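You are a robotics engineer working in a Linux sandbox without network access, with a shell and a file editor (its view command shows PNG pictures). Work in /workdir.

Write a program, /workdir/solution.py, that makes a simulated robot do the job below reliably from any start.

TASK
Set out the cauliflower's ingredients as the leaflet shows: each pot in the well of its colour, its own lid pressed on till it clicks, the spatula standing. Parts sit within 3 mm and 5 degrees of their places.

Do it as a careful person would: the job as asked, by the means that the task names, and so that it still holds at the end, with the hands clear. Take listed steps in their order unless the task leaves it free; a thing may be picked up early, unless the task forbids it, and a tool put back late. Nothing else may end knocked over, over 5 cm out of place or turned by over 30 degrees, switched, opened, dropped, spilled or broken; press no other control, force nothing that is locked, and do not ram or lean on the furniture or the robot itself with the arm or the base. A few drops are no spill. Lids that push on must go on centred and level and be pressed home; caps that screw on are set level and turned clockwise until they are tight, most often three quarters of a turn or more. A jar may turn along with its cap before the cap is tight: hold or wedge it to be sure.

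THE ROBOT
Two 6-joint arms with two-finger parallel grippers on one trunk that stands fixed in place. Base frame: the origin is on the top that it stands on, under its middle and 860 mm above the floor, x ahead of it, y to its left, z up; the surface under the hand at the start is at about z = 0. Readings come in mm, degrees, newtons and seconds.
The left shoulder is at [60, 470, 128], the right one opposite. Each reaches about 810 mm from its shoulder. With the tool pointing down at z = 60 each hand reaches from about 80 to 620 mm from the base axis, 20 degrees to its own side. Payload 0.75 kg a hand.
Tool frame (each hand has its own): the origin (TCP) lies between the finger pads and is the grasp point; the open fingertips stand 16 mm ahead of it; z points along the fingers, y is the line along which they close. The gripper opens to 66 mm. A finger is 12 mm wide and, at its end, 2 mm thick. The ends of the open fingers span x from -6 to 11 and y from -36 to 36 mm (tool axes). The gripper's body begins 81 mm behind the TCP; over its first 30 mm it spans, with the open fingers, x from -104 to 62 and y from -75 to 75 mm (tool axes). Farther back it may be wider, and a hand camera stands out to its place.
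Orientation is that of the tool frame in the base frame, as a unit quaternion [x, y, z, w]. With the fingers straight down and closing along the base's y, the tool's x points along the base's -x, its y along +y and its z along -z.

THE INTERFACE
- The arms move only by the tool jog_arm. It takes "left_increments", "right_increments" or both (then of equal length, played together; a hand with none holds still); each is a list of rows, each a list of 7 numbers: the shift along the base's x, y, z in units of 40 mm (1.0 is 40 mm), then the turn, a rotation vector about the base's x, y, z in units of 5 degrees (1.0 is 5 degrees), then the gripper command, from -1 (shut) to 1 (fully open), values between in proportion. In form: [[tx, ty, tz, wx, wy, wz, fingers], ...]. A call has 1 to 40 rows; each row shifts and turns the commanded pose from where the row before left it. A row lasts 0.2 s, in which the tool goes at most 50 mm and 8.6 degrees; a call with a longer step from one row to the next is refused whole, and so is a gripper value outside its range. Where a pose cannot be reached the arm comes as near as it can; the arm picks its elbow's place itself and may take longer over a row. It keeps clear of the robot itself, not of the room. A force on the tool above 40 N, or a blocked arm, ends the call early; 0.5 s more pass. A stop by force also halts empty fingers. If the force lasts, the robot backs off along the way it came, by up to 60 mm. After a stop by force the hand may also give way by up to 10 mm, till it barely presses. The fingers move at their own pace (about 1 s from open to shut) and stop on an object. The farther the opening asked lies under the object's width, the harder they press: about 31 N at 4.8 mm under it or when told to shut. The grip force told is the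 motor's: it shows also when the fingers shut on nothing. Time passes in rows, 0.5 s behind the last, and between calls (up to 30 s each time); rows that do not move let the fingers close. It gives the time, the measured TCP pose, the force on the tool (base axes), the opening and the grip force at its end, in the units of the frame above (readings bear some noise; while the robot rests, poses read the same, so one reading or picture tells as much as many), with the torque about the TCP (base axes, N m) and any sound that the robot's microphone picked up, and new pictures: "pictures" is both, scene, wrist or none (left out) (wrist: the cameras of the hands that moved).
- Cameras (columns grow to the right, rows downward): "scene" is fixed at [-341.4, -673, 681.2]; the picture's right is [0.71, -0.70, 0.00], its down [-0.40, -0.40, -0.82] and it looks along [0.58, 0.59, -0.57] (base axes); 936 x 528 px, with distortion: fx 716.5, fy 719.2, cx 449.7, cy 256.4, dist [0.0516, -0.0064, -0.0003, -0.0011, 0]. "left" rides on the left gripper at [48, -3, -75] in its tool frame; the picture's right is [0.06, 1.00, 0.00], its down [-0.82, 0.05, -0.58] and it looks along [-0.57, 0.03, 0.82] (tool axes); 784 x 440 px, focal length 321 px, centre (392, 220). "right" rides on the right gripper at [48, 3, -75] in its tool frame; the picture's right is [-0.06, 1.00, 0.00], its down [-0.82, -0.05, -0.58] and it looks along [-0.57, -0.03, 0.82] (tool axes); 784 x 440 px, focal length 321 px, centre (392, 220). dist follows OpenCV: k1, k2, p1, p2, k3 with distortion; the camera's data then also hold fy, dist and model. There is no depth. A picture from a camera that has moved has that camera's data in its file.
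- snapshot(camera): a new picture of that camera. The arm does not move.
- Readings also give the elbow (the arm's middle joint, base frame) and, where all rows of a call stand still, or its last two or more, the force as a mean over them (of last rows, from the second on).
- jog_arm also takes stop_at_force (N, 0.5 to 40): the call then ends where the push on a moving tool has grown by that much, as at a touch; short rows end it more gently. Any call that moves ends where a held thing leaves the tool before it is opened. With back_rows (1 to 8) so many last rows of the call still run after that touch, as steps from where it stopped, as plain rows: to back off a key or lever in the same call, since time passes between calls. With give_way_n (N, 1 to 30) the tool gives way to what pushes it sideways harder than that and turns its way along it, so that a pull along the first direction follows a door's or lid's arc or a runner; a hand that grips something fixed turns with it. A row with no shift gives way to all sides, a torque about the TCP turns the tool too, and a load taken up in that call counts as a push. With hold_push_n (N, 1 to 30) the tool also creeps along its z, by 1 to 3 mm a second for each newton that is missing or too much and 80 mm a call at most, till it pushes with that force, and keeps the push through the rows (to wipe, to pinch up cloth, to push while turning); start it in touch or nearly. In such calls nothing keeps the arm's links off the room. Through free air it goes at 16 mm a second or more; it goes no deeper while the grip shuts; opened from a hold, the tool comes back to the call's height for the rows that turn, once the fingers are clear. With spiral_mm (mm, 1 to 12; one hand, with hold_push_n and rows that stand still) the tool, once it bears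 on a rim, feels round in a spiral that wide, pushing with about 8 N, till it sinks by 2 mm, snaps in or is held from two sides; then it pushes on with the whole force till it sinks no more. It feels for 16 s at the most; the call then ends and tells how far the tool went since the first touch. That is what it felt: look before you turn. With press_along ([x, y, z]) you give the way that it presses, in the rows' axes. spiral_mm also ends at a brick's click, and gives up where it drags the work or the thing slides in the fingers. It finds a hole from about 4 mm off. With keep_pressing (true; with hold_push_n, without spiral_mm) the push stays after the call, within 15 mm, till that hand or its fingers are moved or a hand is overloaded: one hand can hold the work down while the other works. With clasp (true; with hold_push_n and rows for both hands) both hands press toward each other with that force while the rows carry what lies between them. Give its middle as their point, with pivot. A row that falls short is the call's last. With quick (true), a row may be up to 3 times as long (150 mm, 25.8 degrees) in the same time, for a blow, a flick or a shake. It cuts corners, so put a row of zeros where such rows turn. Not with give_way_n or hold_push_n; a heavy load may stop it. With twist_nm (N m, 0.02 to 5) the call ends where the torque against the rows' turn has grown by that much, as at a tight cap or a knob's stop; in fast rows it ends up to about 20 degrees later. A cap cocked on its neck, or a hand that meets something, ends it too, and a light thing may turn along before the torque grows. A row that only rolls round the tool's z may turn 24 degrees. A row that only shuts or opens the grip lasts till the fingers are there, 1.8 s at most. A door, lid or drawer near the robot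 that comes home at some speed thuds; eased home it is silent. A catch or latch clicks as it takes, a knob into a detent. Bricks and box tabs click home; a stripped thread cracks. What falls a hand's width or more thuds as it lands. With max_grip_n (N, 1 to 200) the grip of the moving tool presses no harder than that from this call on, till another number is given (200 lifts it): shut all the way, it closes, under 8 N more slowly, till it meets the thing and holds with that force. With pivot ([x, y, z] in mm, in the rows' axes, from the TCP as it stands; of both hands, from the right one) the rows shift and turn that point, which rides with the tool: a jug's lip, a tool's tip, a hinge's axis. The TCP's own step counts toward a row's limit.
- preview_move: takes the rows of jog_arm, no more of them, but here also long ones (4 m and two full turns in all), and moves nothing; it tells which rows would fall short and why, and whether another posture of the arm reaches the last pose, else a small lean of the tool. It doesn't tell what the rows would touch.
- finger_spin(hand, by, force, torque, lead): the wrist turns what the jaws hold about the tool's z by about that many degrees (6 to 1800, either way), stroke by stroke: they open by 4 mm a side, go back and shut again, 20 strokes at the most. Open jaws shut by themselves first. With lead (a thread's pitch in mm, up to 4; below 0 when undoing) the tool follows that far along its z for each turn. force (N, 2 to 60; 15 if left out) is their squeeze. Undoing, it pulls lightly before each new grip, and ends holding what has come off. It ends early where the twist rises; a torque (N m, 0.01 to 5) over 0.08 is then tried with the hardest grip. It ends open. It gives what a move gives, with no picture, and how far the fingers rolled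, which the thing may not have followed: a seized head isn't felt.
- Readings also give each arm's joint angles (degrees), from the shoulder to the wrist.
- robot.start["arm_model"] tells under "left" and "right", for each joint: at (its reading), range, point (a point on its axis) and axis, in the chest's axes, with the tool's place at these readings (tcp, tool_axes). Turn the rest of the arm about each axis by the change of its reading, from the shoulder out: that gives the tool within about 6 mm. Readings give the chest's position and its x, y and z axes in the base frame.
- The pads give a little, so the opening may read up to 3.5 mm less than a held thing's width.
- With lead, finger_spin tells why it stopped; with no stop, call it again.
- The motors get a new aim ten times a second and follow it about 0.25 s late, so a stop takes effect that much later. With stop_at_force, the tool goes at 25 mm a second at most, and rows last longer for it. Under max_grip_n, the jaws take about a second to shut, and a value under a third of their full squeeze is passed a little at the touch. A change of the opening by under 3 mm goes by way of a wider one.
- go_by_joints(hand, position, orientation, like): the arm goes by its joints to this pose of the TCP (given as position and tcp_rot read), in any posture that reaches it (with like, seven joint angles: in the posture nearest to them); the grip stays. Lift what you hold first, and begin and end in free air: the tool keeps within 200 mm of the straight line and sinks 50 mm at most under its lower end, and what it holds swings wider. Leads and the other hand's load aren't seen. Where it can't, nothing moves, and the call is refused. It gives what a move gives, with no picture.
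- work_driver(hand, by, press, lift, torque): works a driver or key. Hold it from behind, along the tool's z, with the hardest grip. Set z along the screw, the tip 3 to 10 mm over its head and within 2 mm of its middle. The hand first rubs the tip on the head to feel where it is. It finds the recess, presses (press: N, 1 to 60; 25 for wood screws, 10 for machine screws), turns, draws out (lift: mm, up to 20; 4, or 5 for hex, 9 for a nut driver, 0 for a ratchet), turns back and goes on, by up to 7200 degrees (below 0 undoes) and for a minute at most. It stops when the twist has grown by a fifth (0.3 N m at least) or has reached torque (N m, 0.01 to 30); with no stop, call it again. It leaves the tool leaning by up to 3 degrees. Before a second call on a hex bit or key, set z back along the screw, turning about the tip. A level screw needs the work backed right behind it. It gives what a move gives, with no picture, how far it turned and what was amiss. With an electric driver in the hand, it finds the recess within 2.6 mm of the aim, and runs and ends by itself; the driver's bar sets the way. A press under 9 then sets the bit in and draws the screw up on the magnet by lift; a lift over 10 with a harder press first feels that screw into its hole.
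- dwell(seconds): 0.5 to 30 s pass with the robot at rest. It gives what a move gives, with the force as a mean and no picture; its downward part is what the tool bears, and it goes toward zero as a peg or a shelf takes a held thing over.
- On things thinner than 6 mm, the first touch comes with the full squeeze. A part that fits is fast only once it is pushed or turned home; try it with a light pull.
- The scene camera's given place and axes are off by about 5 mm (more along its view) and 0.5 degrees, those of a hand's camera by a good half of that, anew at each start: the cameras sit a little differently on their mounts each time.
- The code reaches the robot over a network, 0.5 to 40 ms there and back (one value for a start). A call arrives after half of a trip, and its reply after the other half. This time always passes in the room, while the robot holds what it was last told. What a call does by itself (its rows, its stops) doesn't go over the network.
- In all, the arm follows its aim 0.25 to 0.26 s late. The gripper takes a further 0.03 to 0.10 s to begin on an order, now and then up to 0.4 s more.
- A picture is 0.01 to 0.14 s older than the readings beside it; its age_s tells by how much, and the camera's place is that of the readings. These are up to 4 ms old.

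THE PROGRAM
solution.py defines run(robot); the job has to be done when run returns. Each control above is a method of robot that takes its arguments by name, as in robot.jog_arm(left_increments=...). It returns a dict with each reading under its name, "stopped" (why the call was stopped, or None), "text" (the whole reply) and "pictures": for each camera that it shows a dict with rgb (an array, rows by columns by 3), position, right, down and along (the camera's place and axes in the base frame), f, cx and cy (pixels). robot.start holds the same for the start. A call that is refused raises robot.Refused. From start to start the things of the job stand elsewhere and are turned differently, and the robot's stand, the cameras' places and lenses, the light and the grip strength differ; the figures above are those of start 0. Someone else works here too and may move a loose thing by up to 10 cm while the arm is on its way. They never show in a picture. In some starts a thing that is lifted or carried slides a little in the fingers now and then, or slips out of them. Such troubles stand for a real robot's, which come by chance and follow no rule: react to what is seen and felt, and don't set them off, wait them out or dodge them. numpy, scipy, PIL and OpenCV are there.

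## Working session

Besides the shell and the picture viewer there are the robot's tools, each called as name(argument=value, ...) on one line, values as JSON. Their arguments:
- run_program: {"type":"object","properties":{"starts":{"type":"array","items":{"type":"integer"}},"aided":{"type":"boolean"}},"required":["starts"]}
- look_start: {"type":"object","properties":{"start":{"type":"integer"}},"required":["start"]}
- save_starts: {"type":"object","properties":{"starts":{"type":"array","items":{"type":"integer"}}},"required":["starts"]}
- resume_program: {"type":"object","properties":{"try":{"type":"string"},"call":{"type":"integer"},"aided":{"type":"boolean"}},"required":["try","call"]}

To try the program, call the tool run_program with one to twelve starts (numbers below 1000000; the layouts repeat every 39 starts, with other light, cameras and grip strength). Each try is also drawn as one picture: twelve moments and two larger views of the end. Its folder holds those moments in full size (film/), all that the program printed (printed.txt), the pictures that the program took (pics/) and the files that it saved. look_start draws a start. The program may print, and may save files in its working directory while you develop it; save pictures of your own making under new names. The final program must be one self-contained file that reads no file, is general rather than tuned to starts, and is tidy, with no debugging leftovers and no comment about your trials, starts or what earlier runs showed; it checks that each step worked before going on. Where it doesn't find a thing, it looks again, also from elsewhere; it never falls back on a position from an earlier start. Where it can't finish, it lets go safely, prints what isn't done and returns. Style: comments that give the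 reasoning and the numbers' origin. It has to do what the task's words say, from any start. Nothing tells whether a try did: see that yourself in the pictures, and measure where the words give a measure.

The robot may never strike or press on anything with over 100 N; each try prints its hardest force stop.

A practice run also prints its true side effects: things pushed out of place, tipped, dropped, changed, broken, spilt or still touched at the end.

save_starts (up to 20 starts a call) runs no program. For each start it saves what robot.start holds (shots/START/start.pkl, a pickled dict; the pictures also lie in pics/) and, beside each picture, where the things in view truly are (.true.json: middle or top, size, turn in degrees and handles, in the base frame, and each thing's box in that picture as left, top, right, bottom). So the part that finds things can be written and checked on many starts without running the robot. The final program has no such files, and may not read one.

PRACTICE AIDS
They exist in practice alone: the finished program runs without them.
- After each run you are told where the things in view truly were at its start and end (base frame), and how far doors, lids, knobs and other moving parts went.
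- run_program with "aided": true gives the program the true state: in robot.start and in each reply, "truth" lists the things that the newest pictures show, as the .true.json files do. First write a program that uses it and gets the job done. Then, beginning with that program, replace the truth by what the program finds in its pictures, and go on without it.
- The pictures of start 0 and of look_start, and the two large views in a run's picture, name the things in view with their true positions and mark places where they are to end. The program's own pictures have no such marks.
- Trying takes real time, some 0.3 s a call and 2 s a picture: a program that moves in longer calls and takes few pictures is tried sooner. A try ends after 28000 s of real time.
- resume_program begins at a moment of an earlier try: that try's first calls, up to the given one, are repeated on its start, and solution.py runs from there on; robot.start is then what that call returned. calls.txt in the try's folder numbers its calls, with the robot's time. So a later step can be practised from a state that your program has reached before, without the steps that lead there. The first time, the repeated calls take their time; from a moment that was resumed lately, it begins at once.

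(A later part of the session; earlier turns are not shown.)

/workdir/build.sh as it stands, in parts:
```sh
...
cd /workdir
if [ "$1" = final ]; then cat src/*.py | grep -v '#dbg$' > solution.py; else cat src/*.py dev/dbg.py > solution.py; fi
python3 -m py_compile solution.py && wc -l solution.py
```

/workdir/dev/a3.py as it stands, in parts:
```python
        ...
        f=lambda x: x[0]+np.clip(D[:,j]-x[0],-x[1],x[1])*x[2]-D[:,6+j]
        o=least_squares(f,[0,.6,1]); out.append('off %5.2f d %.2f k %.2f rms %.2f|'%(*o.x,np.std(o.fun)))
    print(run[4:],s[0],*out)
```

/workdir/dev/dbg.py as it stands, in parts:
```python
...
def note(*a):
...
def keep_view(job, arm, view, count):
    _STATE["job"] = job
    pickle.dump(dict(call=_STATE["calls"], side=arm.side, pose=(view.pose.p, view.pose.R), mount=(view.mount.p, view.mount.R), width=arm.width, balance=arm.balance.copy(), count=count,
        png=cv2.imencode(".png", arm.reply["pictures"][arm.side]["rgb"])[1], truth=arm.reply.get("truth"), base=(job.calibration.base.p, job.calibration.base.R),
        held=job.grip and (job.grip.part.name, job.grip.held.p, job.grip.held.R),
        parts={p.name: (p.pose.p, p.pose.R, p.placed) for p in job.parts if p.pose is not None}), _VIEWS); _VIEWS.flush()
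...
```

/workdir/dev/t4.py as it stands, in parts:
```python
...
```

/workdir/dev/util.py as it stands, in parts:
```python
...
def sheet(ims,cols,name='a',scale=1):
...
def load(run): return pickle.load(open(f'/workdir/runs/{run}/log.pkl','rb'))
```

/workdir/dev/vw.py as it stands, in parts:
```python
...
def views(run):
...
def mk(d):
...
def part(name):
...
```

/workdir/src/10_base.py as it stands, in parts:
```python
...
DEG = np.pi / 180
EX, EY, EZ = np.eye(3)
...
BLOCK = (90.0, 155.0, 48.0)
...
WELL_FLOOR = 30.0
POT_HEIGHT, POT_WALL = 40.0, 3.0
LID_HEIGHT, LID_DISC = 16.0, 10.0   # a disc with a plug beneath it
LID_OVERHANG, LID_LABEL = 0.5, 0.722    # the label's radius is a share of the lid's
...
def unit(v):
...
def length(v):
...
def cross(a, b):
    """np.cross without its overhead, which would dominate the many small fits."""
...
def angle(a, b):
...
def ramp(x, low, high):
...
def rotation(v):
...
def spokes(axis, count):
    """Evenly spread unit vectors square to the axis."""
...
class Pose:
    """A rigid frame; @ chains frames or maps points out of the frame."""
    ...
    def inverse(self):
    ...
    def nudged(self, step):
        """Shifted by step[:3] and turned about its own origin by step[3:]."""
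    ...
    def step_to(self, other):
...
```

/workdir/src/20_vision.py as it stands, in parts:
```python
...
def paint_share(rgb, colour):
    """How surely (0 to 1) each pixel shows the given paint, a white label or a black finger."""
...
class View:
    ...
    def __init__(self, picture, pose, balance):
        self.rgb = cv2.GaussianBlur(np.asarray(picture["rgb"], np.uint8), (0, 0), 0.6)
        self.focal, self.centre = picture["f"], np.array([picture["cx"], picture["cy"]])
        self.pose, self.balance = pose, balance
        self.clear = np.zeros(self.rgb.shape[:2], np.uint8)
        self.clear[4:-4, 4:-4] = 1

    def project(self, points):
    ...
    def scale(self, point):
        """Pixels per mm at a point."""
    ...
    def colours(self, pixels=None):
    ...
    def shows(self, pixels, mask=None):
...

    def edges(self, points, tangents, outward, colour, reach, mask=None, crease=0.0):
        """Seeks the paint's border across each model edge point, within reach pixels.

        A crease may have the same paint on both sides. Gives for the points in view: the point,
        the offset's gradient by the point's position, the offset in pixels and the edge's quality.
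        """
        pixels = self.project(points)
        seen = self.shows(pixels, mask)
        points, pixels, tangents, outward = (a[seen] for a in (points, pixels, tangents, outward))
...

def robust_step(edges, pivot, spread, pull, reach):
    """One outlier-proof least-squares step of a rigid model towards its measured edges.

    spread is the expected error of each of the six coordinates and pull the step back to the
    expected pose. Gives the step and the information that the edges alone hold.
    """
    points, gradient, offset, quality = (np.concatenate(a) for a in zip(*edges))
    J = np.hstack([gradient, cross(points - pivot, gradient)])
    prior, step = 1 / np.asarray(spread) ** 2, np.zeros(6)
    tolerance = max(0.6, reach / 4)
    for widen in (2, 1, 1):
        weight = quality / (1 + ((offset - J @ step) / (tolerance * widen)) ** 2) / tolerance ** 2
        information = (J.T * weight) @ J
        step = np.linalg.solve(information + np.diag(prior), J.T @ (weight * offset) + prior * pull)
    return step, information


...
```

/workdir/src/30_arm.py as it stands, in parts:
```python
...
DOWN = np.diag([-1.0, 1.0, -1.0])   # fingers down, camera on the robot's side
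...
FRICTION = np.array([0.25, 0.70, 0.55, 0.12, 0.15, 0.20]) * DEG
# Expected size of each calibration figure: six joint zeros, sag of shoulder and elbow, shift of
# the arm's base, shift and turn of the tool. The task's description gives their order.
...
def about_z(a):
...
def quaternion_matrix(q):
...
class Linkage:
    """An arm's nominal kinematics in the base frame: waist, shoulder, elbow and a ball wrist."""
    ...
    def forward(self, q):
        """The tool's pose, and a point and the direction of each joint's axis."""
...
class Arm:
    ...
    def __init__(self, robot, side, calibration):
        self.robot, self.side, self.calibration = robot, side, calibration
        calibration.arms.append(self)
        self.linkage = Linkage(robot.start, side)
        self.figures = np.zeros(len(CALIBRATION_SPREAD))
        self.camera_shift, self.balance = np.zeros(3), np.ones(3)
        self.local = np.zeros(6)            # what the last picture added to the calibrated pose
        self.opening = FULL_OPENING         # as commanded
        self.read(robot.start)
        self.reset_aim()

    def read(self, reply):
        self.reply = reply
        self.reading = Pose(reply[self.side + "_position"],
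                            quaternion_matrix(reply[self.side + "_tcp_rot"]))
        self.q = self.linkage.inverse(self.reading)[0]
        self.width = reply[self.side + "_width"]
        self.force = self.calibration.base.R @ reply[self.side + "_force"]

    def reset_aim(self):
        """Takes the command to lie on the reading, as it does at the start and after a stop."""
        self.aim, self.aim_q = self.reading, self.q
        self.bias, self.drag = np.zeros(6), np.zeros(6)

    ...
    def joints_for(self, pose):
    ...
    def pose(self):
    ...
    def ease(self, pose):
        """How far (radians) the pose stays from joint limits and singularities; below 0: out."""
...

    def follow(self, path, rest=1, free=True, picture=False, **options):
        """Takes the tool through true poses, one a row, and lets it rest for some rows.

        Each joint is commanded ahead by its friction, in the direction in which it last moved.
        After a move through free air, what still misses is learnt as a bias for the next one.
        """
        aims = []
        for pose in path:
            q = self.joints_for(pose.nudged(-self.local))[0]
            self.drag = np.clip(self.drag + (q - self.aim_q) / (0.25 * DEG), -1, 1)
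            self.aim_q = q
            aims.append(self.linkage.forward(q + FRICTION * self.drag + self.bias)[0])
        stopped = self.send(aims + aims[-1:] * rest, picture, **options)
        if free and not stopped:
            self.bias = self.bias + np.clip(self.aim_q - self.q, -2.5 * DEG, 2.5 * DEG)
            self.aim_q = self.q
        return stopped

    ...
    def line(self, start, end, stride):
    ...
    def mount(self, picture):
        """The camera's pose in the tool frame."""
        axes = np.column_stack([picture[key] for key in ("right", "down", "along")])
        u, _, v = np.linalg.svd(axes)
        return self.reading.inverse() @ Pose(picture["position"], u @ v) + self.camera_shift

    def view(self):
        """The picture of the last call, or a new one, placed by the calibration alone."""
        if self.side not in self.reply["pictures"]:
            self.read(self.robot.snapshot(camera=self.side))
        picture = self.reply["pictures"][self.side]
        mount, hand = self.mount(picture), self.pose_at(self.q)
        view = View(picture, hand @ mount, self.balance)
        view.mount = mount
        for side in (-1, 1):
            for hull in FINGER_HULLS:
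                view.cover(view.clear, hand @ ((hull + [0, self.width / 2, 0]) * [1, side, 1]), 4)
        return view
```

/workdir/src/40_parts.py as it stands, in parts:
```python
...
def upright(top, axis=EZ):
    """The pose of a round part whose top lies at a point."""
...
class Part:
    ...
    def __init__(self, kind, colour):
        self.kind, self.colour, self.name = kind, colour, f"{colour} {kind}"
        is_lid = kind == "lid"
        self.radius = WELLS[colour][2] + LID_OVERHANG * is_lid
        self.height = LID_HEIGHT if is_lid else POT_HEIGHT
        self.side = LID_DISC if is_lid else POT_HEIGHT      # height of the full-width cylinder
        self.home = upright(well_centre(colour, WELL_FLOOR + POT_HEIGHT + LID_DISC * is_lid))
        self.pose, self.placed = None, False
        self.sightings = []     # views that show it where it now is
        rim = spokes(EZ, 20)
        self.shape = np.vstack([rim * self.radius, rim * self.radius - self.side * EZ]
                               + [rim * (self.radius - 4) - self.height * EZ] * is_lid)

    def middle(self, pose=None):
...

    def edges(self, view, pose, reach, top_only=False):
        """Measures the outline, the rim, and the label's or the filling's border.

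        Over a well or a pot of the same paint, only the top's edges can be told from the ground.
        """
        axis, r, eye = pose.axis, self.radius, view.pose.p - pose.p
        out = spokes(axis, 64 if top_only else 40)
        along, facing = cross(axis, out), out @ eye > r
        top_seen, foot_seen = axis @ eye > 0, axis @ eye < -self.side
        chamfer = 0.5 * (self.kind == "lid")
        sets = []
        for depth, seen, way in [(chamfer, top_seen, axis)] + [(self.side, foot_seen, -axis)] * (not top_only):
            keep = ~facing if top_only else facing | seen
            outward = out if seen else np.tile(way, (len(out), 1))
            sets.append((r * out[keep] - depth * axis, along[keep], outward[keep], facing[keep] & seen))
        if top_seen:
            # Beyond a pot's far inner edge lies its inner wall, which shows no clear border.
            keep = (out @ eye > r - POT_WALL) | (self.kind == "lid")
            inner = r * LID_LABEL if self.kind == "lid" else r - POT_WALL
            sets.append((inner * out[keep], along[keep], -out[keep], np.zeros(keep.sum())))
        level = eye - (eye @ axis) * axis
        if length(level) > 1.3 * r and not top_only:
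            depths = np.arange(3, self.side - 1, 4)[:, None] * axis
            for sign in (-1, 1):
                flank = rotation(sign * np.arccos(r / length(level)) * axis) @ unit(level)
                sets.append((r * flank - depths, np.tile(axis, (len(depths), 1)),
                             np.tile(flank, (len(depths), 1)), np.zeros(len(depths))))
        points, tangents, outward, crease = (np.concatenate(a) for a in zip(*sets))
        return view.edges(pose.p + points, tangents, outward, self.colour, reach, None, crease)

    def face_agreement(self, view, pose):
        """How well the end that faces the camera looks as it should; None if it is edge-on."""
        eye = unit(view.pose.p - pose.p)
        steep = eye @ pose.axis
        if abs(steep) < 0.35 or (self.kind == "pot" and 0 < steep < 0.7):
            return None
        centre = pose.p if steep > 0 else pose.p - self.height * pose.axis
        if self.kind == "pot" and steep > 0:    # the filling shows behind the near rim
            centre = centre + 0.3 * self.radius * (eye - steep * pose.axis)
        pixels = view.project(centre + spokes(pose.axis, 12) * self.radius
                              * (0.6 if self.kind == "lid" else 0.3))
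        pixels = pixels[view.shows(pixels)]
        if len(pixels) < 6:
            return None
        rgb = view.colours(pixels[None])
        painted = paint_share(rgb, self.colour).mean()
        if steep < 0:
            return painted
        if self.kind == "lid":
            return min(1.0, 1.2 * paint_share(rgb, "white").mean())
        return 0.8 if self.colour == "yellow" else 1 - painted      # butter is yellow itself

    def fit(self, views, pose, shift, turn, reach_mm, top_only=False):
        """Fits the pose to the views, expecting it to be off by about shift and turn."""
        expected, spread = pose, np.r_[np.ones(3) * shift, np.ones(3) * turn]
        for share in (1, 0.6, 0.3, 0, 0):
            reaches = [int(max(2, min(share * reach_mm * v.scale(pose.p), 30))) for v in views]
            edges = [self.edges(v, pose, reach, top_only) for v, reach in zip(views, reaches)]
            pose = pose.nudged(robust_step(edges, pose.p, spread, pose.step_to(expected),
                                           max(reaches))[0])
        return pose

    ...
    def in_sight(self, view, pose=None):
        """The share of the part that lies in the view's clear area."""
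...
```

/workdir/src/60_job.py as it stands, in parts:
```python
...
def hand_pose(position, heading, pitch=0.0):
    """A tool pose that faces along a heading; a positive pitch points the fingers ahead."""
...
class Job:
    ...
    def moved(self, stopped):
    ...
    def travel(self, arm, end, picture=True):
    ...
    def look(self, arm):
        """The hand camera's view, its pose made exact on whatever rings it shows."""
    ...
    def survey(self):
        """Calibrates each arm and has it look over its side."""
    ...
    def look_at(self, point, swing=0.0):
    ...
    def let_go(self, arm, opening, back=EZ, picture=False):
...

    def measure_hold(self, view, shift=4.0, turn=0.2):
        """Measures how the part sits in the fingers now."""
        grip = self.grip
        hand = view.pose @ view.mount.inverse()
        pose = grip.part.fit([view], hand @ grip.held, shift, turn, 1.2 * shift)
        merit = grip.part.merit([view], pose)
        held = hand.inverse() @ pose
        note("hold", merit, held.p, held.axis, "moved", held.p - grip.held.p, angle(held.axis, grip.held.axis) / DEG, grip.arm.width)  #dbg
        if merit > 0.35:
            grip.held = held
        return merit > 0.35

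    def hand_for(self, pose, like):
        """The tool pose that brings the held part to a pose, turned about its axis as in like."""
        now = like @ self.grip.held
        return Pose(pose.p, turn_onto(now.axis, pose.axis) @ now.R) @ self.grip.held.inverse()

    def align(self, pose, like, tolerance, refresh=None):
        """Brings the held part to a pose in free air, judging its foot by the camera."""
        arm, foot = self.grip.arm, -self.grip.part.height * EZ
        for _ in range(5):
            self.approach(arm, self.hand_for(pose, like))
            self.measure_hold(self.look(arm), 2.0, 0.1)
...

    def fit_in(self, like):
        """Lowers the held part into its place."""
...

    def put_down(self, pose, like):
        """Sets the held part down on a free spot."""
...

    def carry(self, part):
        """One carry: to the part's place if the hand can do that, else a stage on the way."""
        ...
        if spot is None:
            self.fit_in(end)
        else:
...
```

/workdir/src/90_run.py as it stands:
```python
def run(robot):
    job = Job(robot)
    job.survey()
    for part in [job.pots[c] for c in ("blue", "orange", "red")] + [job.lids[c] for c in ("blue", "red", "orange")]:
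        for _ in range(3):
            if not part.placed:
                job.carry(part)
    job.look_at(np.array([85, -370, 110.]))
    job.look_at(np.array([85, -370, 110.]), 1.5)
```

View /workdir/pics/a.png

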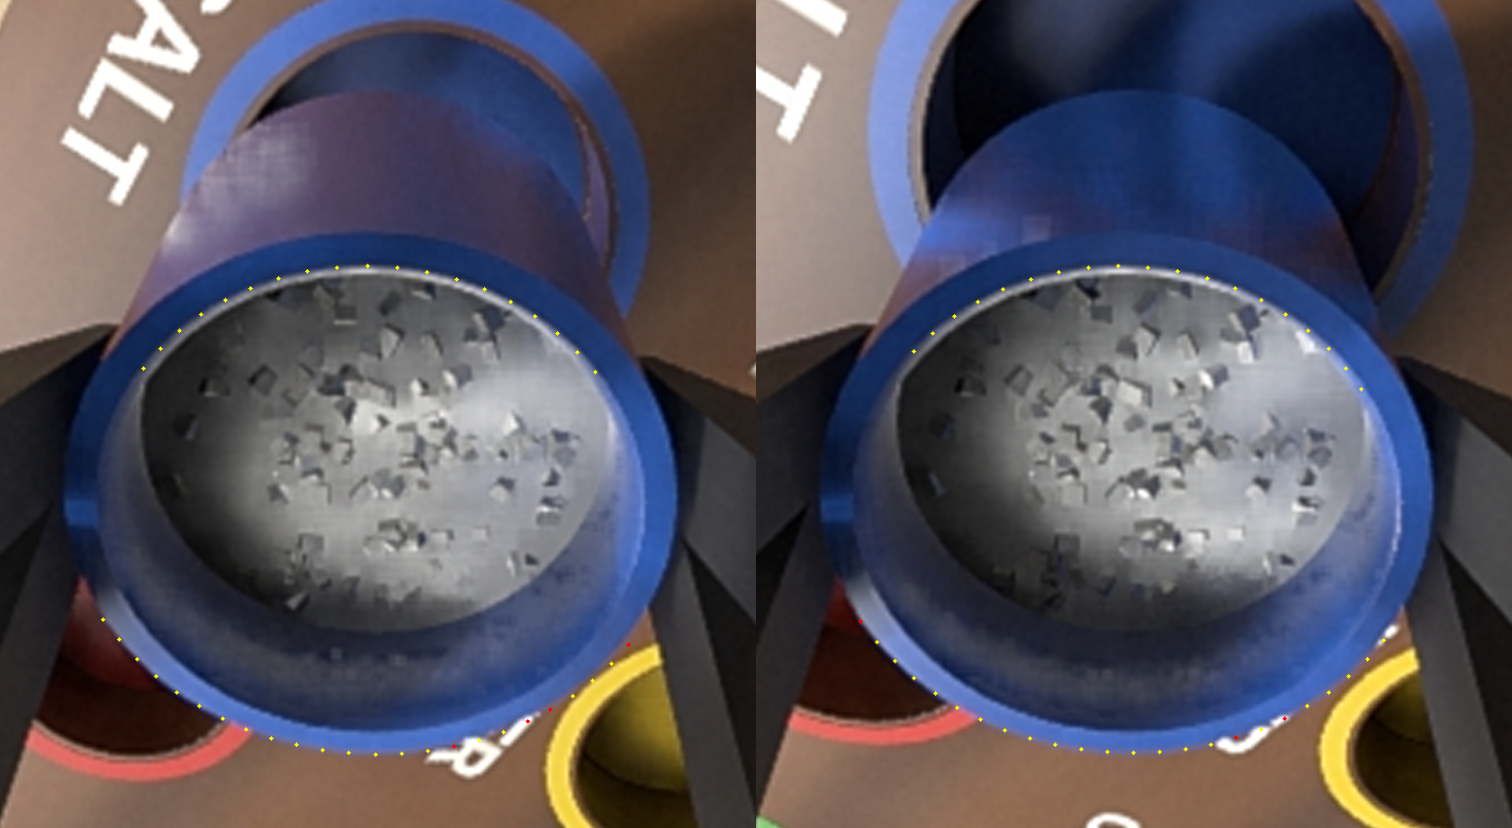

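```bash
cd /workdir && cat > dev/t5.py <<'EOF'
from vw import *
import re
st=pickle.load(open('/workdir/shots/0/start.pkl','rb')); L=Linkage(st,'left')
base=Pose(*views('006_start0')[-1]['base'])
q=L.inverse(Pose([232,73,92],about_z(-.6)@DOWN))[0]
d=views('006_start0')[-1]; v=mk(d); q=L.inverse(base.inverse()@v.hand)[0]
P,pts,ax=L.forward(q); J=np.hstack([cross(ax,P.p-pts)/1000,ax])
print(q/DEG); print(J)
X=[];Y=[]
for l in open('/workdir/runs/006_start0/notes.txt'):
    if ' down ' in l:
        g=[np.array([float(x) for x in re.split('[ ,]+',a.strip())]) for a in re.findall(r'\[([-\d\., ]+)\]',l)[-5:]]
        tau=J@np.r_[g[2],g[3]]; print(tau,g[4]); X.append(g[4]);Y.append(tau)
X=np.array(X);Y=np.array(Y)
for j in range(6): print(j,np.polyfit(X[:,j],Y[:,j],1))
lg=load('005_start0'); print(type(lg),len(lg)); e=lg[5]; print(type(e), e.keys() if isinstance(e,dict) else [type(x) for x in e])
EOF
cd dev && python3 t5.py; cat e2.py | head -31
```

```text
[ 65.68  13.65 100.99   1.26  54.6    5.44]
[[-0.4  -0.18  0.   -0.   -0.   -1.  ]
 [-0.02  0.04 -0.44  0.91  0.41  0.  ]
 [-0.13  0.29 -0.31  0.91  0.41  0.  ]
 [-0.15 -0.07  0.   -0.37  0.83  0.42]
 [-0.08  0.18 -0.04  0.91  0.42 -0.02]
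 [ 0.   -0.    0.   -0.06  0.18  0.98]]
[ 0.03 -6.45 -3.13  0.03  0.57 -0.03] [ 0.02 -0.45 -0.14 -0.04  0.33 -0.02]
[-0.02 -6.73 -2.75 -0.07  0.94 -0.01] [ 0.02 -0.9  -0.25 -0.    0.32 -0.05]
[ 0.12 -8.45 -4.12 -0.06  0.71  0.01] [ 0.04 -1.21 -0.5   0.04  0.3  -0.12]
[-0.14 -8.72 -4.23 -0.25  0.75 -0.01] [ 0.11 -1.57 -0.64 -0.15  0.19  0.13]
[-0.07 -9.43 -5.11 -0.24  0.42 -0.03] [ 0.09 -1.9  -0.72  0.04 -0.04 -0.06]
[  0.27 -12.13  -5.7   -0.09   1.02   0.03] [ 0.08 -2.2  -1.04 -0.01  0.34 -0.04]
[ -0.25 -12.46  -5.9   -0.26   1.03   0.  ] [ 0.13 -2.56 -1.16 -0.08  0.54  0.15]
[ -0.05 -13.15  -6.06  -0.28   1.22   0.  ] [ 0.09 -2.82 -1.14 -0.06  0.37  0.07]
[ -0.76 -15.04  -6.34  -0.41   1.81   0.04] [ 0.14 -3.07 -1.31 -0.11  0.54  0.14]
0 [-4.28  0.24]
1 [ 3.29 -4.19]
2 [ 3.06 -2.47]
3 [ 1.2  -0.13]
4 [1.79 0.37]
5 [ 0.06 -0.  ]
<class 'list'> 87
<class 'dict'> dict_keys(['tag', 'r', 'side', 'cp', 'cR'])
BL={0:(270,0),1:(320,50),5:(320,-50),2:(220,0)}
def run(robot):
    log('start',robot.start)
    T={t['name']:t for t in robot.start['truth']}
    sp=T['pink mini spatula']['centre']; bx,by=sp[0]-85,sp[1]+370
    rng=np.random.default_rng(int(bx+by))
    A={s:Arm(robot,s) for s in('left','right')}; K={s:Kin(robot.start,s) for s in A}
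    park={'left':[300,380,300],'right':[300,-380,300]}
    for s in A: A[s].go(park[s],DOWN,tag='park',pic='both')
    for s,sg in(('left',1),('right',-1)):
        a=A[s]; k=K[s]
        for g in(-1,1):
            a.g=g; a.go([230,sg*300,330],ry(10)@DOWN,hold=4,pic='wrist',tag='survey')
        n=0
        while n<14:
            p=np.array([bx+rng.uniform(-120,30),by+sg*rng.uniform(-80,170),rng.uniform(110,200)])
            rad=np.degrees(np.arctan2(p[1]-sg*470,p[0]-60))
            yaw=rng.uniform(min(rad,0)-20,max(rad,0)+20)
            R=rz(rad)@ry(-rng.uniform(-10,30))@rz(yaw-rad)@rx(rng.uniform(-10,10))@DOWN
            w=p-200*R[:,2]-[60,sg*470,128]
            if np.linalg.norm(w)>590 or p[0]<150: continue
            n+=1
            a.go(p,R,pic='wrist',tag='cal')
        p0=np.array([bx-30,by+sg*120,120.]); R0=rz(-sg*50)@DOWN
        a.go(p0,R0,tag='fr')
        q0=k.ik(p0,R0,q6(a.r,s)); dq=np.zeros(6)
        for i in range(24):
            dq=np.clip(dq*0.6+rng.normal(0,1.2,6),-3,3)
            p,R,_,_=k.fk(q0+np.radians(dq)); a.go(p,R,tag='fr',pic='wrist' if i%3==0 else None)
        a.go(park[s],DOWN,tag='park')
    save()
```

```bash
cd /workdir && cat > dev/t5.py <<'EOF'
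from vw import *
for run,s in (('005_start0',0),('005_start1',1)):
  st=pickle.load(open(f'/workdir/shots/{s}/start.pkl','rb')); lg=load(run)
  for side in ('left','right'):
    L=Linkage(st,side); X=[];Y=[]
    for e in lg:
        if e['tag']=='fr' and e['side']==side:
            r=e['r']; P=Pose(r[side+'_position'],quaternion_matrix(r[side+'_tcp_rot'])); q=L.inverse(P)[0]; qc=L.inverse(Pose(e['cp'],np.array(e['cR'])))[0]
            P,pts,ax=L.forward(q); J=np.hstack([cross(ax,P.p-pts)/1000,ax])
            X.append((q-qc)/DEG); Y.append(J@np.r_[r[side+'_force'],r[side+'_wrist_torque']])
    X=np.array(X);Y=np.array(Y)
    print(run,side,[ (round(np.polyfit(X[:,j],Y[:,j],1)[0],2), round(np.corrcoef(X[:,j],Y[:,j])[0,1],2)) for j in range(6)], X.std(0), Y.std(0))
print(lg[5]['r']['text'])
EOF
cd dev && python3 t5.py | sed 's/np.float64//g' | cut -c1-400
```

```text
005_start0 left [((0.3), (0.43)), ((0.08), (0.12)), ((1.29), (0.93)), ((0.07), (0.13)), ((0.81), (0.39)), ((0.1), (0.76))] [0.28 0.48 0.5  0.19 0.19 0.34] [0.19 0.34 0.7  0.11 0.4  0.04]
005_start0 right [((-0.03), (-0.02)), ((0.28), (0.59)), ((1.22), (0.82)), ((-0.05), (-0.11)), ((0.24), (0.12)), ((0.06), (0.64))] [0.21 0.58 0.36 0.23 0.17 0.39] [0.23 0.28 0.54 0.11 0.32 0.03]
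005_start1 left [((-0.08), (-0.08)), ((-0.03), (-0.07)), ((0.87), (0.71)), ((0.12), (0.22)), ((0.65), (0.47)), ((0.08), (0.64))] [0.21 0.45 0.5  0.21 0.27 0.25] [0.21 0.21 0.61 0.11 0.37 0.03]
005_start1 right [((-0.16), (-0.19)), ((0.21), (0.41)), ((0.74), (0.74)), ((0.06), (0.16)), ((-0.48), (-0.3)), ((0.06), (0.53))] [0.24 0.78 0.63 0.23 0.25 0.29] [0.2  0.39 0.63 0.09 0.4  0.03]Traceback (most recent call last):
  File "/workdir/dev/t5.py", line 13, in <module>
    print(lg[5]['r']['text'])
          ~~~~~~~~~~^^^^^^^^
KeyError: 'text'
```

```bash
cd /workdir && python3 - <<'EOF'
s=open('src/20_vision.py').read()
old=s[s.index('    def edges(self, points'):s.index('def robust_step')]
new='''    def edges(self, points, tangents, outward, colour, reach, mask=None, crease=0.0, glossy=0.0):
        """Seeks the paint's border across each model edge point, within reach pixels.

        A crease may have the same paint on both sides. A glossy wall mirrors its surroundings, so
        there any sharp border counts for a little. Gives for the points in view: the point, the
        offset's gradient by the point's position, the offset in pixels and the edge's quality.
        """
        pixels = self.project(points)
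        seen = self.shows(pixels, mask)
        points, pixels, tangents, outward = (a[seen] for a in (points, pixels, tangents, outward))
        crease, glossy = ((a + np.zeros(len(seen)))[seen, None] for a in (crease, glossy))
        if not len(points):
            return points, points, np.zeros(0), np.zeros(0)
        normal = unit(self.project(points + 0.1 * tangents) - pixels)[:, ::-1] * [1, -1]
        side = np.sum(normal * (self.project(points + 0.1 * outward) - pixels), 1, keepdims=True)
        normal *= np.where(side < 0, -1, 1)
        steps = np.arange(-reach - 2.5, reach + 2.6, 0.5)
        rgb = self.colours(pixels[:, None] + normal[:, None] * steps[:, None])
        share = paint_share(rgb, colour)
        inside = np.maximum(share[:, :-8], share[:, 2:-6])
        outside = np.minimum(share[:, 8:], share[:, 6:-2])
        jump = np.linalg.norm(rgb[:, 6:-2] - rgb[:, 2:-6], axis=2)
        border = np.maximum(np.clip(inside - (0.8 - 0.45 * crease) * outside, 0, 1),
                            glossy * np.minimum(0.35, 14 / np.maximum(jump, 1)) * (1 - outside + inside))
        steps, each = steps[4:-4], np.arange(len(points))
        score = border * jump + 0.02 * glossy * jump
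        best = 1 + np.argmax((score / (1 + (steps / (reach + 1)) ** 2))[:, 1:-1], 1)
        before, at, after = (jump[each, best + k] for k in (-1, 0, 1))
        peak = np.clip((after - before) / (2 * np.maximum(2 * at - before - after, 1e-3)), -1, 1)
        quality = np.maximum(ramp(border[each, best], 0.15, 0.6), 0.45 * glossy[:, 0]) * ramp(at, 8, 24)
        depth = np.maximum((points - self.pose.p) @ self.pose.axis, 1.0)
        slant = np.sum(normal * (pixels - self.centre), 1) / self.focal
        gradient = np.c_[normal, -slant] @ self.pose.R.T * (self.focal / depth)[:, None]
        return points, gradient, steps[best] + 0.5 * peak, quality


'''
s=s.replace(old,new)
s=s.replace("""        self.clear = np.zeros(self.rgb.shape[:2], np.uint8)
        self.clear[4:-4, 4:-4] = 1
""","""        self.whole = np.zeros(self.rgb.shape[:2], np.uint8)
        self.whole[4:-4, 4:-4] = 1
        self.clear = self.whole.copy()      # the fingers get blanked in this one
""")
open('src/20_vision.py','w').write(s)

s=open('src/40_parts.py').read()
old=s[s.index('    def edges(self, view, pose, reach'):s.index('    def face_agreement')]
new='''    def edges(self, view, pose, reach, held=False):
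        """Measures the outline, the rim, and the label's or the filling's border.

        A held part lies before the fingers, and often over a well or a pot of its own paint: its
        wall is then sought only once its top has settled where it must be.
        """
        axis, r, eye = pose.axis, self.radius, view.pose.p - pose.p
        out = spokes(axis, 64 if held else 40)
        along, facing = cross(axis, out), out @ eye > r
        top_seen, foot_seen = axis @ eye > 0, axis @ eye < -self.side
        with_wall = not (held and top_seen and reach > 3)
        sets = []       # points, tangents, outward, crease, glossy

        def circle(radius, depth, keep, outward, crease, glossy):
            sets.append([np.broadcast_to(a, shape)[keep] for a, shape in zip(
                (radius * out - depth * axis, along, outward, crease, glossy),
                [out.shape] * 3 + [len(out)] * 2)])

        circle(r, 0.5 * (self.kind == "lid"), (facing | top_seen) & (with_wall | ~facing),
               out if top_seen else axis, facing & top_seen, facing & (not top_seen))
        if with_wall:
            circle(r, self.side, facing | foot_seen, out if foot_seen else -axis,
                   facing & foot_seen, facing & (not foot_seen))
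        if top_seen and self.kind == "lid":
            circle(r * LID_LABEL, 0, facing | True, -out, 0, 0)
        elif top_seen:      # beyond the far inner edge lies the inner wall, with no clear border
            circle(r - POT_WALL, 0, out @ eye > r - POT_WALL, -out, 0, 0)
        level = eye - (eye @ axis) * axis
        if length(level) > 1.3 * r and with_wall:
            depths = np.arange(3, self.side - 1, 4)[:, None] * axis
            for sign in (-1, 1):
                flank = rotation(sign * np.arccos(r / length(level)) * axis) @ unit(level)
                sets.append((r * flank - depths, np.tile(axis, (len(depths), 1)),
                             np.tile(flank, (len(depths), 1)), np.zeros(len(depths)), np.ones(len(depths))))
        points, tangents, outward, crease, glossy = (np.concatenate(a) for a in zip(*sets))
        return view.edges(pose.p + points, tangents, outward, self.colour, reach,
                          view.whole if held else view.clear, crease, glossy)

'''
s=s.replace(old,new).replace('top_only','held')
s=s.replace("for share in (1, 0.6, 0.3, 0, 0):","for share in (1, 0.6, 0.3) + (0.2,) * held + (0, 0):")
open('src/40_parts.py','w').write(s)
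EOF
cd dev && python3 t4.py
```

```text
[ 2.69  0.71 -3.07] [ 0. -0. -1.]
31 [ 2.99  0.19 -3.54] [ 1.75 -0.28] foot [ 1.76  0.39 36.44] 0.61 125 1.5
32 [ 3.28  0.25 -3.51] [1.42 0.11] foot [ 2.29  0.18 36.48] 0.72 125 1.16
33 [ 3.13 -0.11 -3.46] [ 1.56 -0.01] foot [ 2.04 -0.11 36.52] 0.68 125 1.26
34 [ 3.52 -0.17 -3.38] [1.38 0.09] foot [ 2.56 -0.23 36.61] 0.71 126 1.17
35 [ 3.29  0.16 -3.23] [1.49 0.21] foot [ 2.25  0.01 36.76] 0.7 125 1.19
36 [ 3.13 -0.1  -3.74] [1.42 0.09] foot [ 2.15 -0.17 36.25] 0.69 126 1.25
```

```bash
cd /workdir && cat > dev/t4.py <<'EOF'
from vw import *
V=[d for d in views('006_start0') if d['held']]
h0=Pose(*V[0]['held'][1:]); p=part(V[0]['held'][0]); print(h0.p,h0.axis); ims=[]
for d in V:
    v=mk(d); f=p.fit([v],v.hand@h0,4,.2,5,True); h=v.hand.inverse()@f
    e=p.edges(v,f,3,True)
    c=v.pose.inverse()@f
    print(d['call'],v.mount.p,c.p,c.axis/DEG,'foot',c@(-40*EZ))
    S=4; im=cv2.resize(v.raw,None,fx=S,fy=S,interpolation=cv2.INTER_CUBIC)
    for q,o,w in zip(v.project(e[0]),e[2],e[3]): 
        cv2.circle(im,tuple(np.round((q+.5)*S-.5).astype(int).tolist()),2,(255,255,0) if w>.3 and abs(o)<1 else (255,0,0) if w>.3 else (0,0,0),-1)
        if w>.3 and abs(o)>.6: cv2.putText(im,'%.1f'%o,tuple(np.round(q*S+4).astype(int).tolist()),0,.4,(0,255,0),1)
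    ims.append(im[S*70:S*280,S*285:S*485])
sheet([ims[0],ims[-1]],2,'a',.95)
EOF
cd dev && python3 t4.py; cat ../runs/006_start0/pics/003_left.json
```

```text
[ 2.69  0.71 -3.07] [ 0. -0. -1.]
31 [ 48.1   -0.12 -74.05] [-2.46 -3.8  83.58] [ -0.14  31.55 -47.83] foot [ -2.36 -25.82 116.98]
32 [ 48.26   0.03 -74.08] [-2.41 -3.79 83.56] [  0.15  31.76 -47.69] foot [ -2.52 -25.96 116.85]
33 [ 48.27  -0.31 -73.96] [-2.43 -3.78 83.59] [  0.05  31.73 -47.71] foot [ -2.46 -25.94 116.89]
34 [ 48.5   -0.42 -73.94] [-2.41 -3.77 83.56] [  0.13  31.78 -47.67] foot [ -2.5  -25.96 116.84]
35 [ 48.4   -0.01 -73.78] [-2.39 -3.78 83.61] [  0.2   31.76 -47.69] foot [ -2.53 -25.95 116.91]
36 [ 48.23  -0.27 -74.26] [-2.43 -3.75 83.59] [  0.12  31.8  -47.66] foot [ -2.51 -25.95 116.86]
{"position": [192.8, 123.7, 360.9], "right": [-0.0494, 0.9986, 0.0196], "down": [0.8843, 0.0346, 0.4657], "along": [0.4643, 0.0404, -0.8847], "f": 321.1, "cx": 392.0, "cy": 220.0, "age_s": 0.024}
```

View /workdir/pics/a.png

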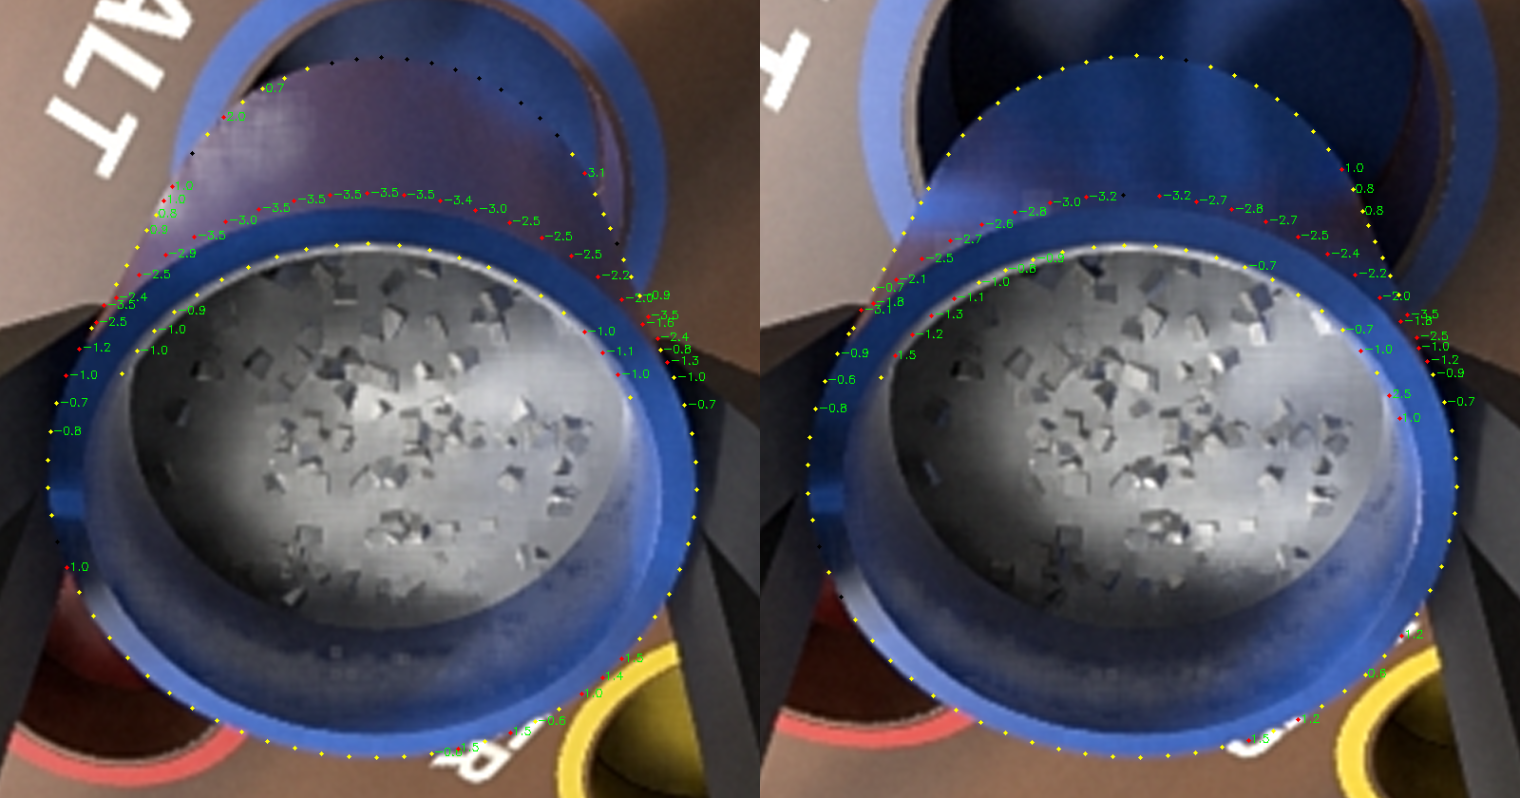

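```bash
cd /workdir && cat > dev/t6.py <<'EOF'
from vw import *
V=[d for d in views('006_start0') if d['held']]
h0=Pose(*V[0]['held'][1:]); p=part(V[0]['held'][0])
def circ(v,pose,r,z,reach,keep=None,sgn=1,crease=1,glossy=1):
    out=spokes(pose.axis,96); k=np.ones(96,bool) if keep is None else keep(out)
    return v.edges(pose.p+r*out[k]-z*pose.axis,cross(pose.axis,out[k]),sgn*out[k],p.colour,reach,v.whole,crease,glossy)
for d in V:
    v=mk(d); f=v.hand@h0
    for reach in (5,4,3,2,2,2):
        f=f.nudged(robust_step([circ(v,f,22,0,reach)],f.p,[4]*3+[.2]*3,np.zeros(6),reach)[0])
    e=circ(v,f,22,0,2); h=v.hand.inverse()@f; eye=v.pose.p-f.p
    res=[]
    for r,z,keep,sg in ((19.3,0,lambda o:o@eye>19,-1),(19.3,0,lambda o:o@eye<10,-1),(21.3,40,lambda o:o@eye>22,1)):
        e2=circ(v,f,r,z,3,keep,sg); g=np.sum(e2[1]*unit(e2[0]-f.p+z*f.axis),1); w=e2[3]>.25
        res.append((np.percentile(r+e2[2][w]/g[w],[25,50,75]),int(w.sum())))
    print(d['call'],h.p,h.axis[:2]/DEG,'rms %.2f'%np.sqrt(np.average(e[2]**2,weights=e[3])),res)
EOF
cd dev && python3 t6.py | sed 's/array//g'; python3 - <<'EOF'
from vw import *
ims=[]
for run,c,box in (('006_start27',23,None),):
    pass
for d in views('006_start27')+views('006_start0'):
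    v=mk(d)
    for n,(p,R,pl) in d['parts'].items():
        if 'pot' in n:
            P=Pose(p,R); pt=part(n); m=pt.middle(P); s=v.scale(m); ang=angle(v.pose.p-m,P.axis)/DEG
            if s>1.6 and ang>45 and pt.in_sight(v,P)>.8:
                u=v.project(m).astype(int); im=v.raw[max(u[1]-70,0):u[1]+70,max(u[0]-70,0):u[0]+70]; ims.append(cv2.resize(im,None,fx=3,fy=3,interpolation=cv2.INTER_CUBIC))
print(len(ims)); 
if ims: sheet(ims[:8],4)
EOF
```

```text
31 [ 2.45  0.27 -3.63] [-0.03 -0.02] rms 0.43 [(([19.28, 19.67, 19.79]), 35), (([19.51, 19.57, 19.63]), 55), (([21.55, 21.61, 21.76]), 19)]
32 [ 2.7   0.28 -3.46] [-0.05  0.28] rms 0.40 [(([19.6 , 19.76, 19.8 ]), 35), (([19.56, 19.61, 19.72]), 52), (([21.59, 21.71, 21.83]), 32)]
33 [ 2.6  -0.08 -3.48] [-0.02  0.3 ] rms 0.39 [(([19.53, 19.72, 19.79]), 35), (([19.56, 19.61, 19.68]), 54), (([21.48, 21.64, 21.75]), 30)]
34 [ 2.96 -0.14 -3.36] [-0.14  0.26] rms 0.38 [(([19.45, 19.73, 19.8 ]), 35), (([19.55, 19.6 , 19.7 ]), 53), (([21.58, 21.69, 21.78]), 31)]
35 [ 2.77  0.17 -3.22] [0.01 0.45] rms 0.41 [(([19.22, 19.66, 19.78]), 35), (([19.57, 19.6 , 19.69]), 54), (([21.58, 21.68, 21.8 ]), 31)]
36 [ 2.64 -0.06 -3.78] [-0.1   0.32] rms 0.36 [(([19.27, 19.66, 19.78]), 35), (([19.54, 19.58, 19.7 ]), 54), (([21.56, 21.63, 21.76]), 33)]
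0
```

```bash
cd /workdir && python3 - <<'EOF'
def sub(f,a,b,n=1):
    s=open(f).read(); assert a in s,(f,a); open(f,'w').write(s.replace(a,b))
sub('src/10_base.py','POT_HEIGHT, POT_WALL = 40.0, 3.0','POT_HEIGHT, POT_WALL = 40.0, 2.4')
sub('src/40_parts.py',"""        self.home = upright(""","""        self.wall = (0.5, LID_DISC) if is_lid else (0, POT_HEIGHT - 1)      # between its chamfers
        self.home = upright(""")
sub('src/40_parts.py','circle(r, 0.5 * (self.kind == "lid"),','circle(r, self.wall[0],')
sub('src/40_parts.py','circle(r, self.side, facing','circle(r, self.wall[1], facing')
sub('src/30_arm.py','''        axes = np.column_stack([picture[key] for key in ("right", "down", "along")])
        u, _, v = np.linalg.svd(axes)
        return self.reading.inverse() @ Pose(picture["position"], u @ v) + self.camera_shift
''','''        axes = np.column_stack([picture[key] for key in ("right", "down", "along")])
        self.mounts.append(self.reading.inverse() @ Pose(picture["position"], axes))
        u, _, v = np.linalg.svd(np.mean([m.R for m in self.mounts], 0))
        return Pose(np.mean([m.p for m in self.mounts], 0) + self.camera_shift, u @ v)
''')
sub('src/30_arm.py','"""The camera\'s pose in the tool frame."""','"""The camera\'s pose in the tool frame, as the mean over all pictures so far."""')
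sub('src/30_arm.py','        self.local = np.zeros(6)  ','        self.mounts = []\n        self.local = np.zeros(6)  ')
sub('src/30_arm.py','''        if self.side not in self.reply["pictures"]:
            self.read(self.robot.snapshot(camera=self.side))
        picture = self.reply["pictures"][self.side]
''','''        if self.picture is None:
            self.picture = self.robot.snapshot(camera=self.side)["pictures"][self.side]
        picture = self.picture
''')
sub('src/30_arm.py','''        self.reply = reply
''','''        self.reply, self.picture = reply, reply["pictures"].get(self.side)
''')
sub('dev/dbg.py','arm.reply["pictures"][arm.side]["rgb"]','arm.picture["rgb"]')
sub('src/30_arm.py','''    def follow(self, path, rest=1, free=True, picture=False, **options):''','''    def follow(self, path, rest=1, free=True, picture=False, push=0.0, **options):''')
sub('src/30_arm.py','''        After a move through free air, what still misses is learnt as a bias for the next one.
        """
        aims = []
        for pose in path:
            q = self.joints_for(pose.nudged(-self.local))[0]
            self.drag = np.clip(self.drag + (q - self.aim_q) / (0.25 * DEG), -1, 1)
            self.aim_q = q
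            aims.append(self.linkage.forward(q + FRICTION * self.drag + self.bias)[0])
''','''        After a move through free air, what still misses is learnt as a bias for the next one.
        A downward push (N, one for all rows or one each) is the joints' give under that force,
        commanded ahead: just aiming deeper would also shove sideways and tilt the hand.
        """
        aims = []
        for pose, force in zip(path, push + np.zeros(len(path))):
            q = self.joints_for(pose.nudged(-self.local))[0]
            tool, points, axes = self.linkage.forward(q)
            give = -force * cross(axes, tool.p - points)[:, 2] / STIFFNESS
            self.drag = np.clip(self.drag + (q + give - self.aim_q - self.give) / (0.25 * DEG), -1, 1)
            self.aim_q, self.give = q, give
            aims.append(self.linkage.forward(q + give + FRICTION * self.drag + self.bias)[0])
''')
sub('src/30_arm.py','self.bias, self.drag = np.zeros(6), np.zeros(6)','self.bias, self.drag, self.give = np.zeros((3, 6))')
sub('src/30_arm.py','# Expected size of each calibration','''# The joints' stiffness (N mm per radian), from the torques read while pressing on the block.
STIFFNESS = np.array([3300, 3300, 3100, 1800, 1800, 1800]) / DEG
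# Expected size of each calibration''')

s=open('src/60_job.py').read()
old=s[s.index('    def measure_hold'):s.index('    def hand_for')]
new='''    def measure_hold(self, view):
        """Measures how the part sits in the fingers now."""
        grip = self.grip
        hand = view.pose @ view.mount.inverse()
        pose = grip.part.fit([view], hand @ grip.held, 4, 0.2, 5, held=True)
        merit = grip.part.merit([view], pose, held=True)
        held = hand.inverse() @ pose
        note("hold", merit, held.p, held.axis[:2] / DEG, "moved", held.p - grip.held.p, angle(held.axis, grip.held.axis) / DEG, grip.arm.width)  #dbg
        if merit > 0.35:
            grip.held = held
        return merit > 0.35

'''
s=s.replace(old,new)
old=s[s.index('    def align'):s.index('    def put_down')]
new='''    def fit_in(self, like, offset):
        """Lowers the held part into its place."""
        grip, arm, part = self.grip, self.grip.arm, self.grip.part
        depth = BLOCK[2] - WELL_FLOOR if part.kind == "pot" else LID_HEIGHT - LID_DISC
        home = part.home
        if part.kind == "lid":
            home = home + (self.pots[part.colour].pose.p - self.pots[part.colour].home.p) * [1, 1, 0]
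        self.travel(arm, self.hand_for(home + (depth + 22) * EZ, like))
        self.measure_hold(self.look(arm))
        foot = -part.height * EZ
        def state(tag):
            now = arm.pose @ grip.held
            note(tag, "foot", now @ foot - home @ foot, "tilt", now.axis[:2] / DEG, "F", arm.force, "w", arm.width)
            return (now @ foot - home @ foot)[2]
        seat = self.hand_for(home + offset, like)
        above = seat + (depth + 4) * EZ
        self.moved(arm.follow([above + 12 * EZ, above + 6 * EZ, above + 2 * EZ, above], rest=1))
        state("above %s" % offset)
        if length(arm.pose.step_to(above)[:2]) > 0.5:
            self.moved(arm.follow([above], rest=1))
            state("again")
        path = arm.line(above, seat, 4)
        self.moved(arm.follow(path + [seat], rest=1, free=False, push=np.r_[np.zeros(len(path)), 4]))
        if state("down") > 3:
            for radius in (2, 4):
                ring = [seat + radius * way + 0.5 * depth * EZ for way in spokes(EZ, 8)]
                self.moved(arm.follow(ring + [seat], rest=1, free=False, push=4))
                if state("wiggle %d" % radius) < 3:
                    break
        if part.kind == "lid":
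            for push in range(8, 33, 4):
                if "click" in arm.heard: break
                self.moved(arm.follow([seat], rest=1, free=False, push=push))
                state("push %d" % push)
        self.moved(arm.follow([arm.pose], rest=1, free=False, picture=True))
        self.measure_hold(self.look(arm))
        state("relaxed")
        self.let_go(arm, 2 * part.radius + 12, picture=True)
        view = self.look(arm)
        part.pose = part.fit([view], part.home, 1.5, 0.03, 2, held=True)
        note("placed", part.name, part.merit([view], part.pose, held=True), part.pose.p - part.home.p, part.pose.axis[:2] / DEG)  #dbg
        part.placed = True

'''
s=s.replace(old,new)
s=s.replace("def carry(self, part):","def carry(self, part, offset):").replace("self.fit_in(end)","self.fit_in(end, offset)")
open('src/60_job.py','w').write(s)
open('src/90_run.py','w').write('''

def run(robot):
    job = Job(robot)
    job.survey()
    for swing in (0, 1.5, -1.0):
        job.look_at(np.array([85, -370, 100.]), swing)
    arm = job.arms[1]
    for pose in (hand_pose([-10, -370, 150], 0, 1.0), hand_pose([85, -450, 160], 1.57, 0.9)):
        if arm.ease(pose) > 0:
            job.travel(arm, pose)
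            job.look(arm)
    rng = np.random.default_rng(int(abs(robot.start["left_position"][0]) * 10))
    cols = ("teal", "yellow", "red", "blue", "orange")
    for k, part in enumerate([job.pots[c] for c in cols] + [job.lids[c] for c in cols]):
        a = rng.uniform(0, 6.28)
        for _ in range(3):
            if not part.placed and (part.kind == "pot" or job.pots[part.colour].placed):
                try:
                    job.carry(part, (0, 0, 1, 2, 3)[k % 5] * np.array([np.cos(a), np.sin(a), 0]))
                except Trouble as e:
                    note("TROUBLE", e)
                    job.let_go(job.working, 66)
''')
EOF
./build.sh; python3 tab.py 2 3; python3 tab.py 6 7; python3 tab.py 9 11
```

```text
1549 solution.py
== 2 cam [-670.6 -761.9  952.1] 716.5 (528, 936, 3) L [301.3, 186.9, 257.0] R [332.4, -119.3, 268.5] 321.1
orapot(45,214,20) yelpot(58,299,20) teapot(347,374,32) purpot(290,233,32) blupot(164,237,32) redpot(376,276,20) grepot(285,309,32) pinspa(305,-370,75 T0 y-90) oralid(229,-203,20) yellid(274,-314,20) tealid(81,-283,16 T32 y10) purlid(78,-139,13 T36 y-118) blulid(385,-357,8) redlid(161,-367,20) grelid(312,-229,20) inglea(510,0,133)
== 6 cam [-323.2  432.8  872.4] 642.4 (528, 936, 3) L [348.8, 53.3, 230.3] R [307.3, -174.3, 265.8] 321.1
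orapot(143,282,20) yelpot(447,326,32) teapot(334,147,32) purpot(470,36,20) blupot(282,333,32) redpot(269,235,32) grepot(478,105,25 T46 y-90) pinspa(405,-420,75 T0 y-90) oralid(179,-204,16 T24 y-58) yellid(207,-426,20) tealid(473,-448,8) purlid(165,-280,8) blulid(401,-322,20) redlid(469,-283,8) grelid(278,-271,20) walblo(320,-50,30 T0 y-90)
== 9 cam [-420.2 1038.1 1377.7] 716.5 (528, 936, 3) L [319.2, 152.0, 232.5] R [273.0, -92.7, 278.7] 321.1
orapot(466,282,27 T20 y104) yelpot(292,268,32) teapot(221,200,32) purpot(419,348,32) blupot(465,70,27 T28 y78) redpot(471,192,24 T26 y-87) grepot(143,214,20) pinspa(405,-370,75 T0 y-90) oralid(458,-93,17 T26 y-1) yellid(488,-336,8) tealid(196,-391,20) purlid(155,-198,8) blulid(461,-228,15 T29 y19) redlid(315,-329,20) grelid(464,-409,11 T14 y32) walblo(320,0,30 T0 y-90)
== 10 cam [  70.7 -697.6  822.8] 583.7 (528, 936, 3) L [338.2, 100.8, 257.5] R [269.1, -102.2, 280.0] 321.1
orapot(432,344,32) yelpot(284,244,32) teapot(413,184,32) purpot(172,300,20) blupot(470,264,26 T21 y120) redpot(147,156,20) grepot(471,94,25 T29 y-56) pinspa(405,-420,75 T0 y-90) oralid(235,-262,20) yellid(292,-366,20) tealid(488,-337,8) purlid(461,-255,14 T40 y104) blulid(202,-358,20) redlid(354,-278,20) grelid(156,-276,8) walblo(320,-50,30 T0 y-90)
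```

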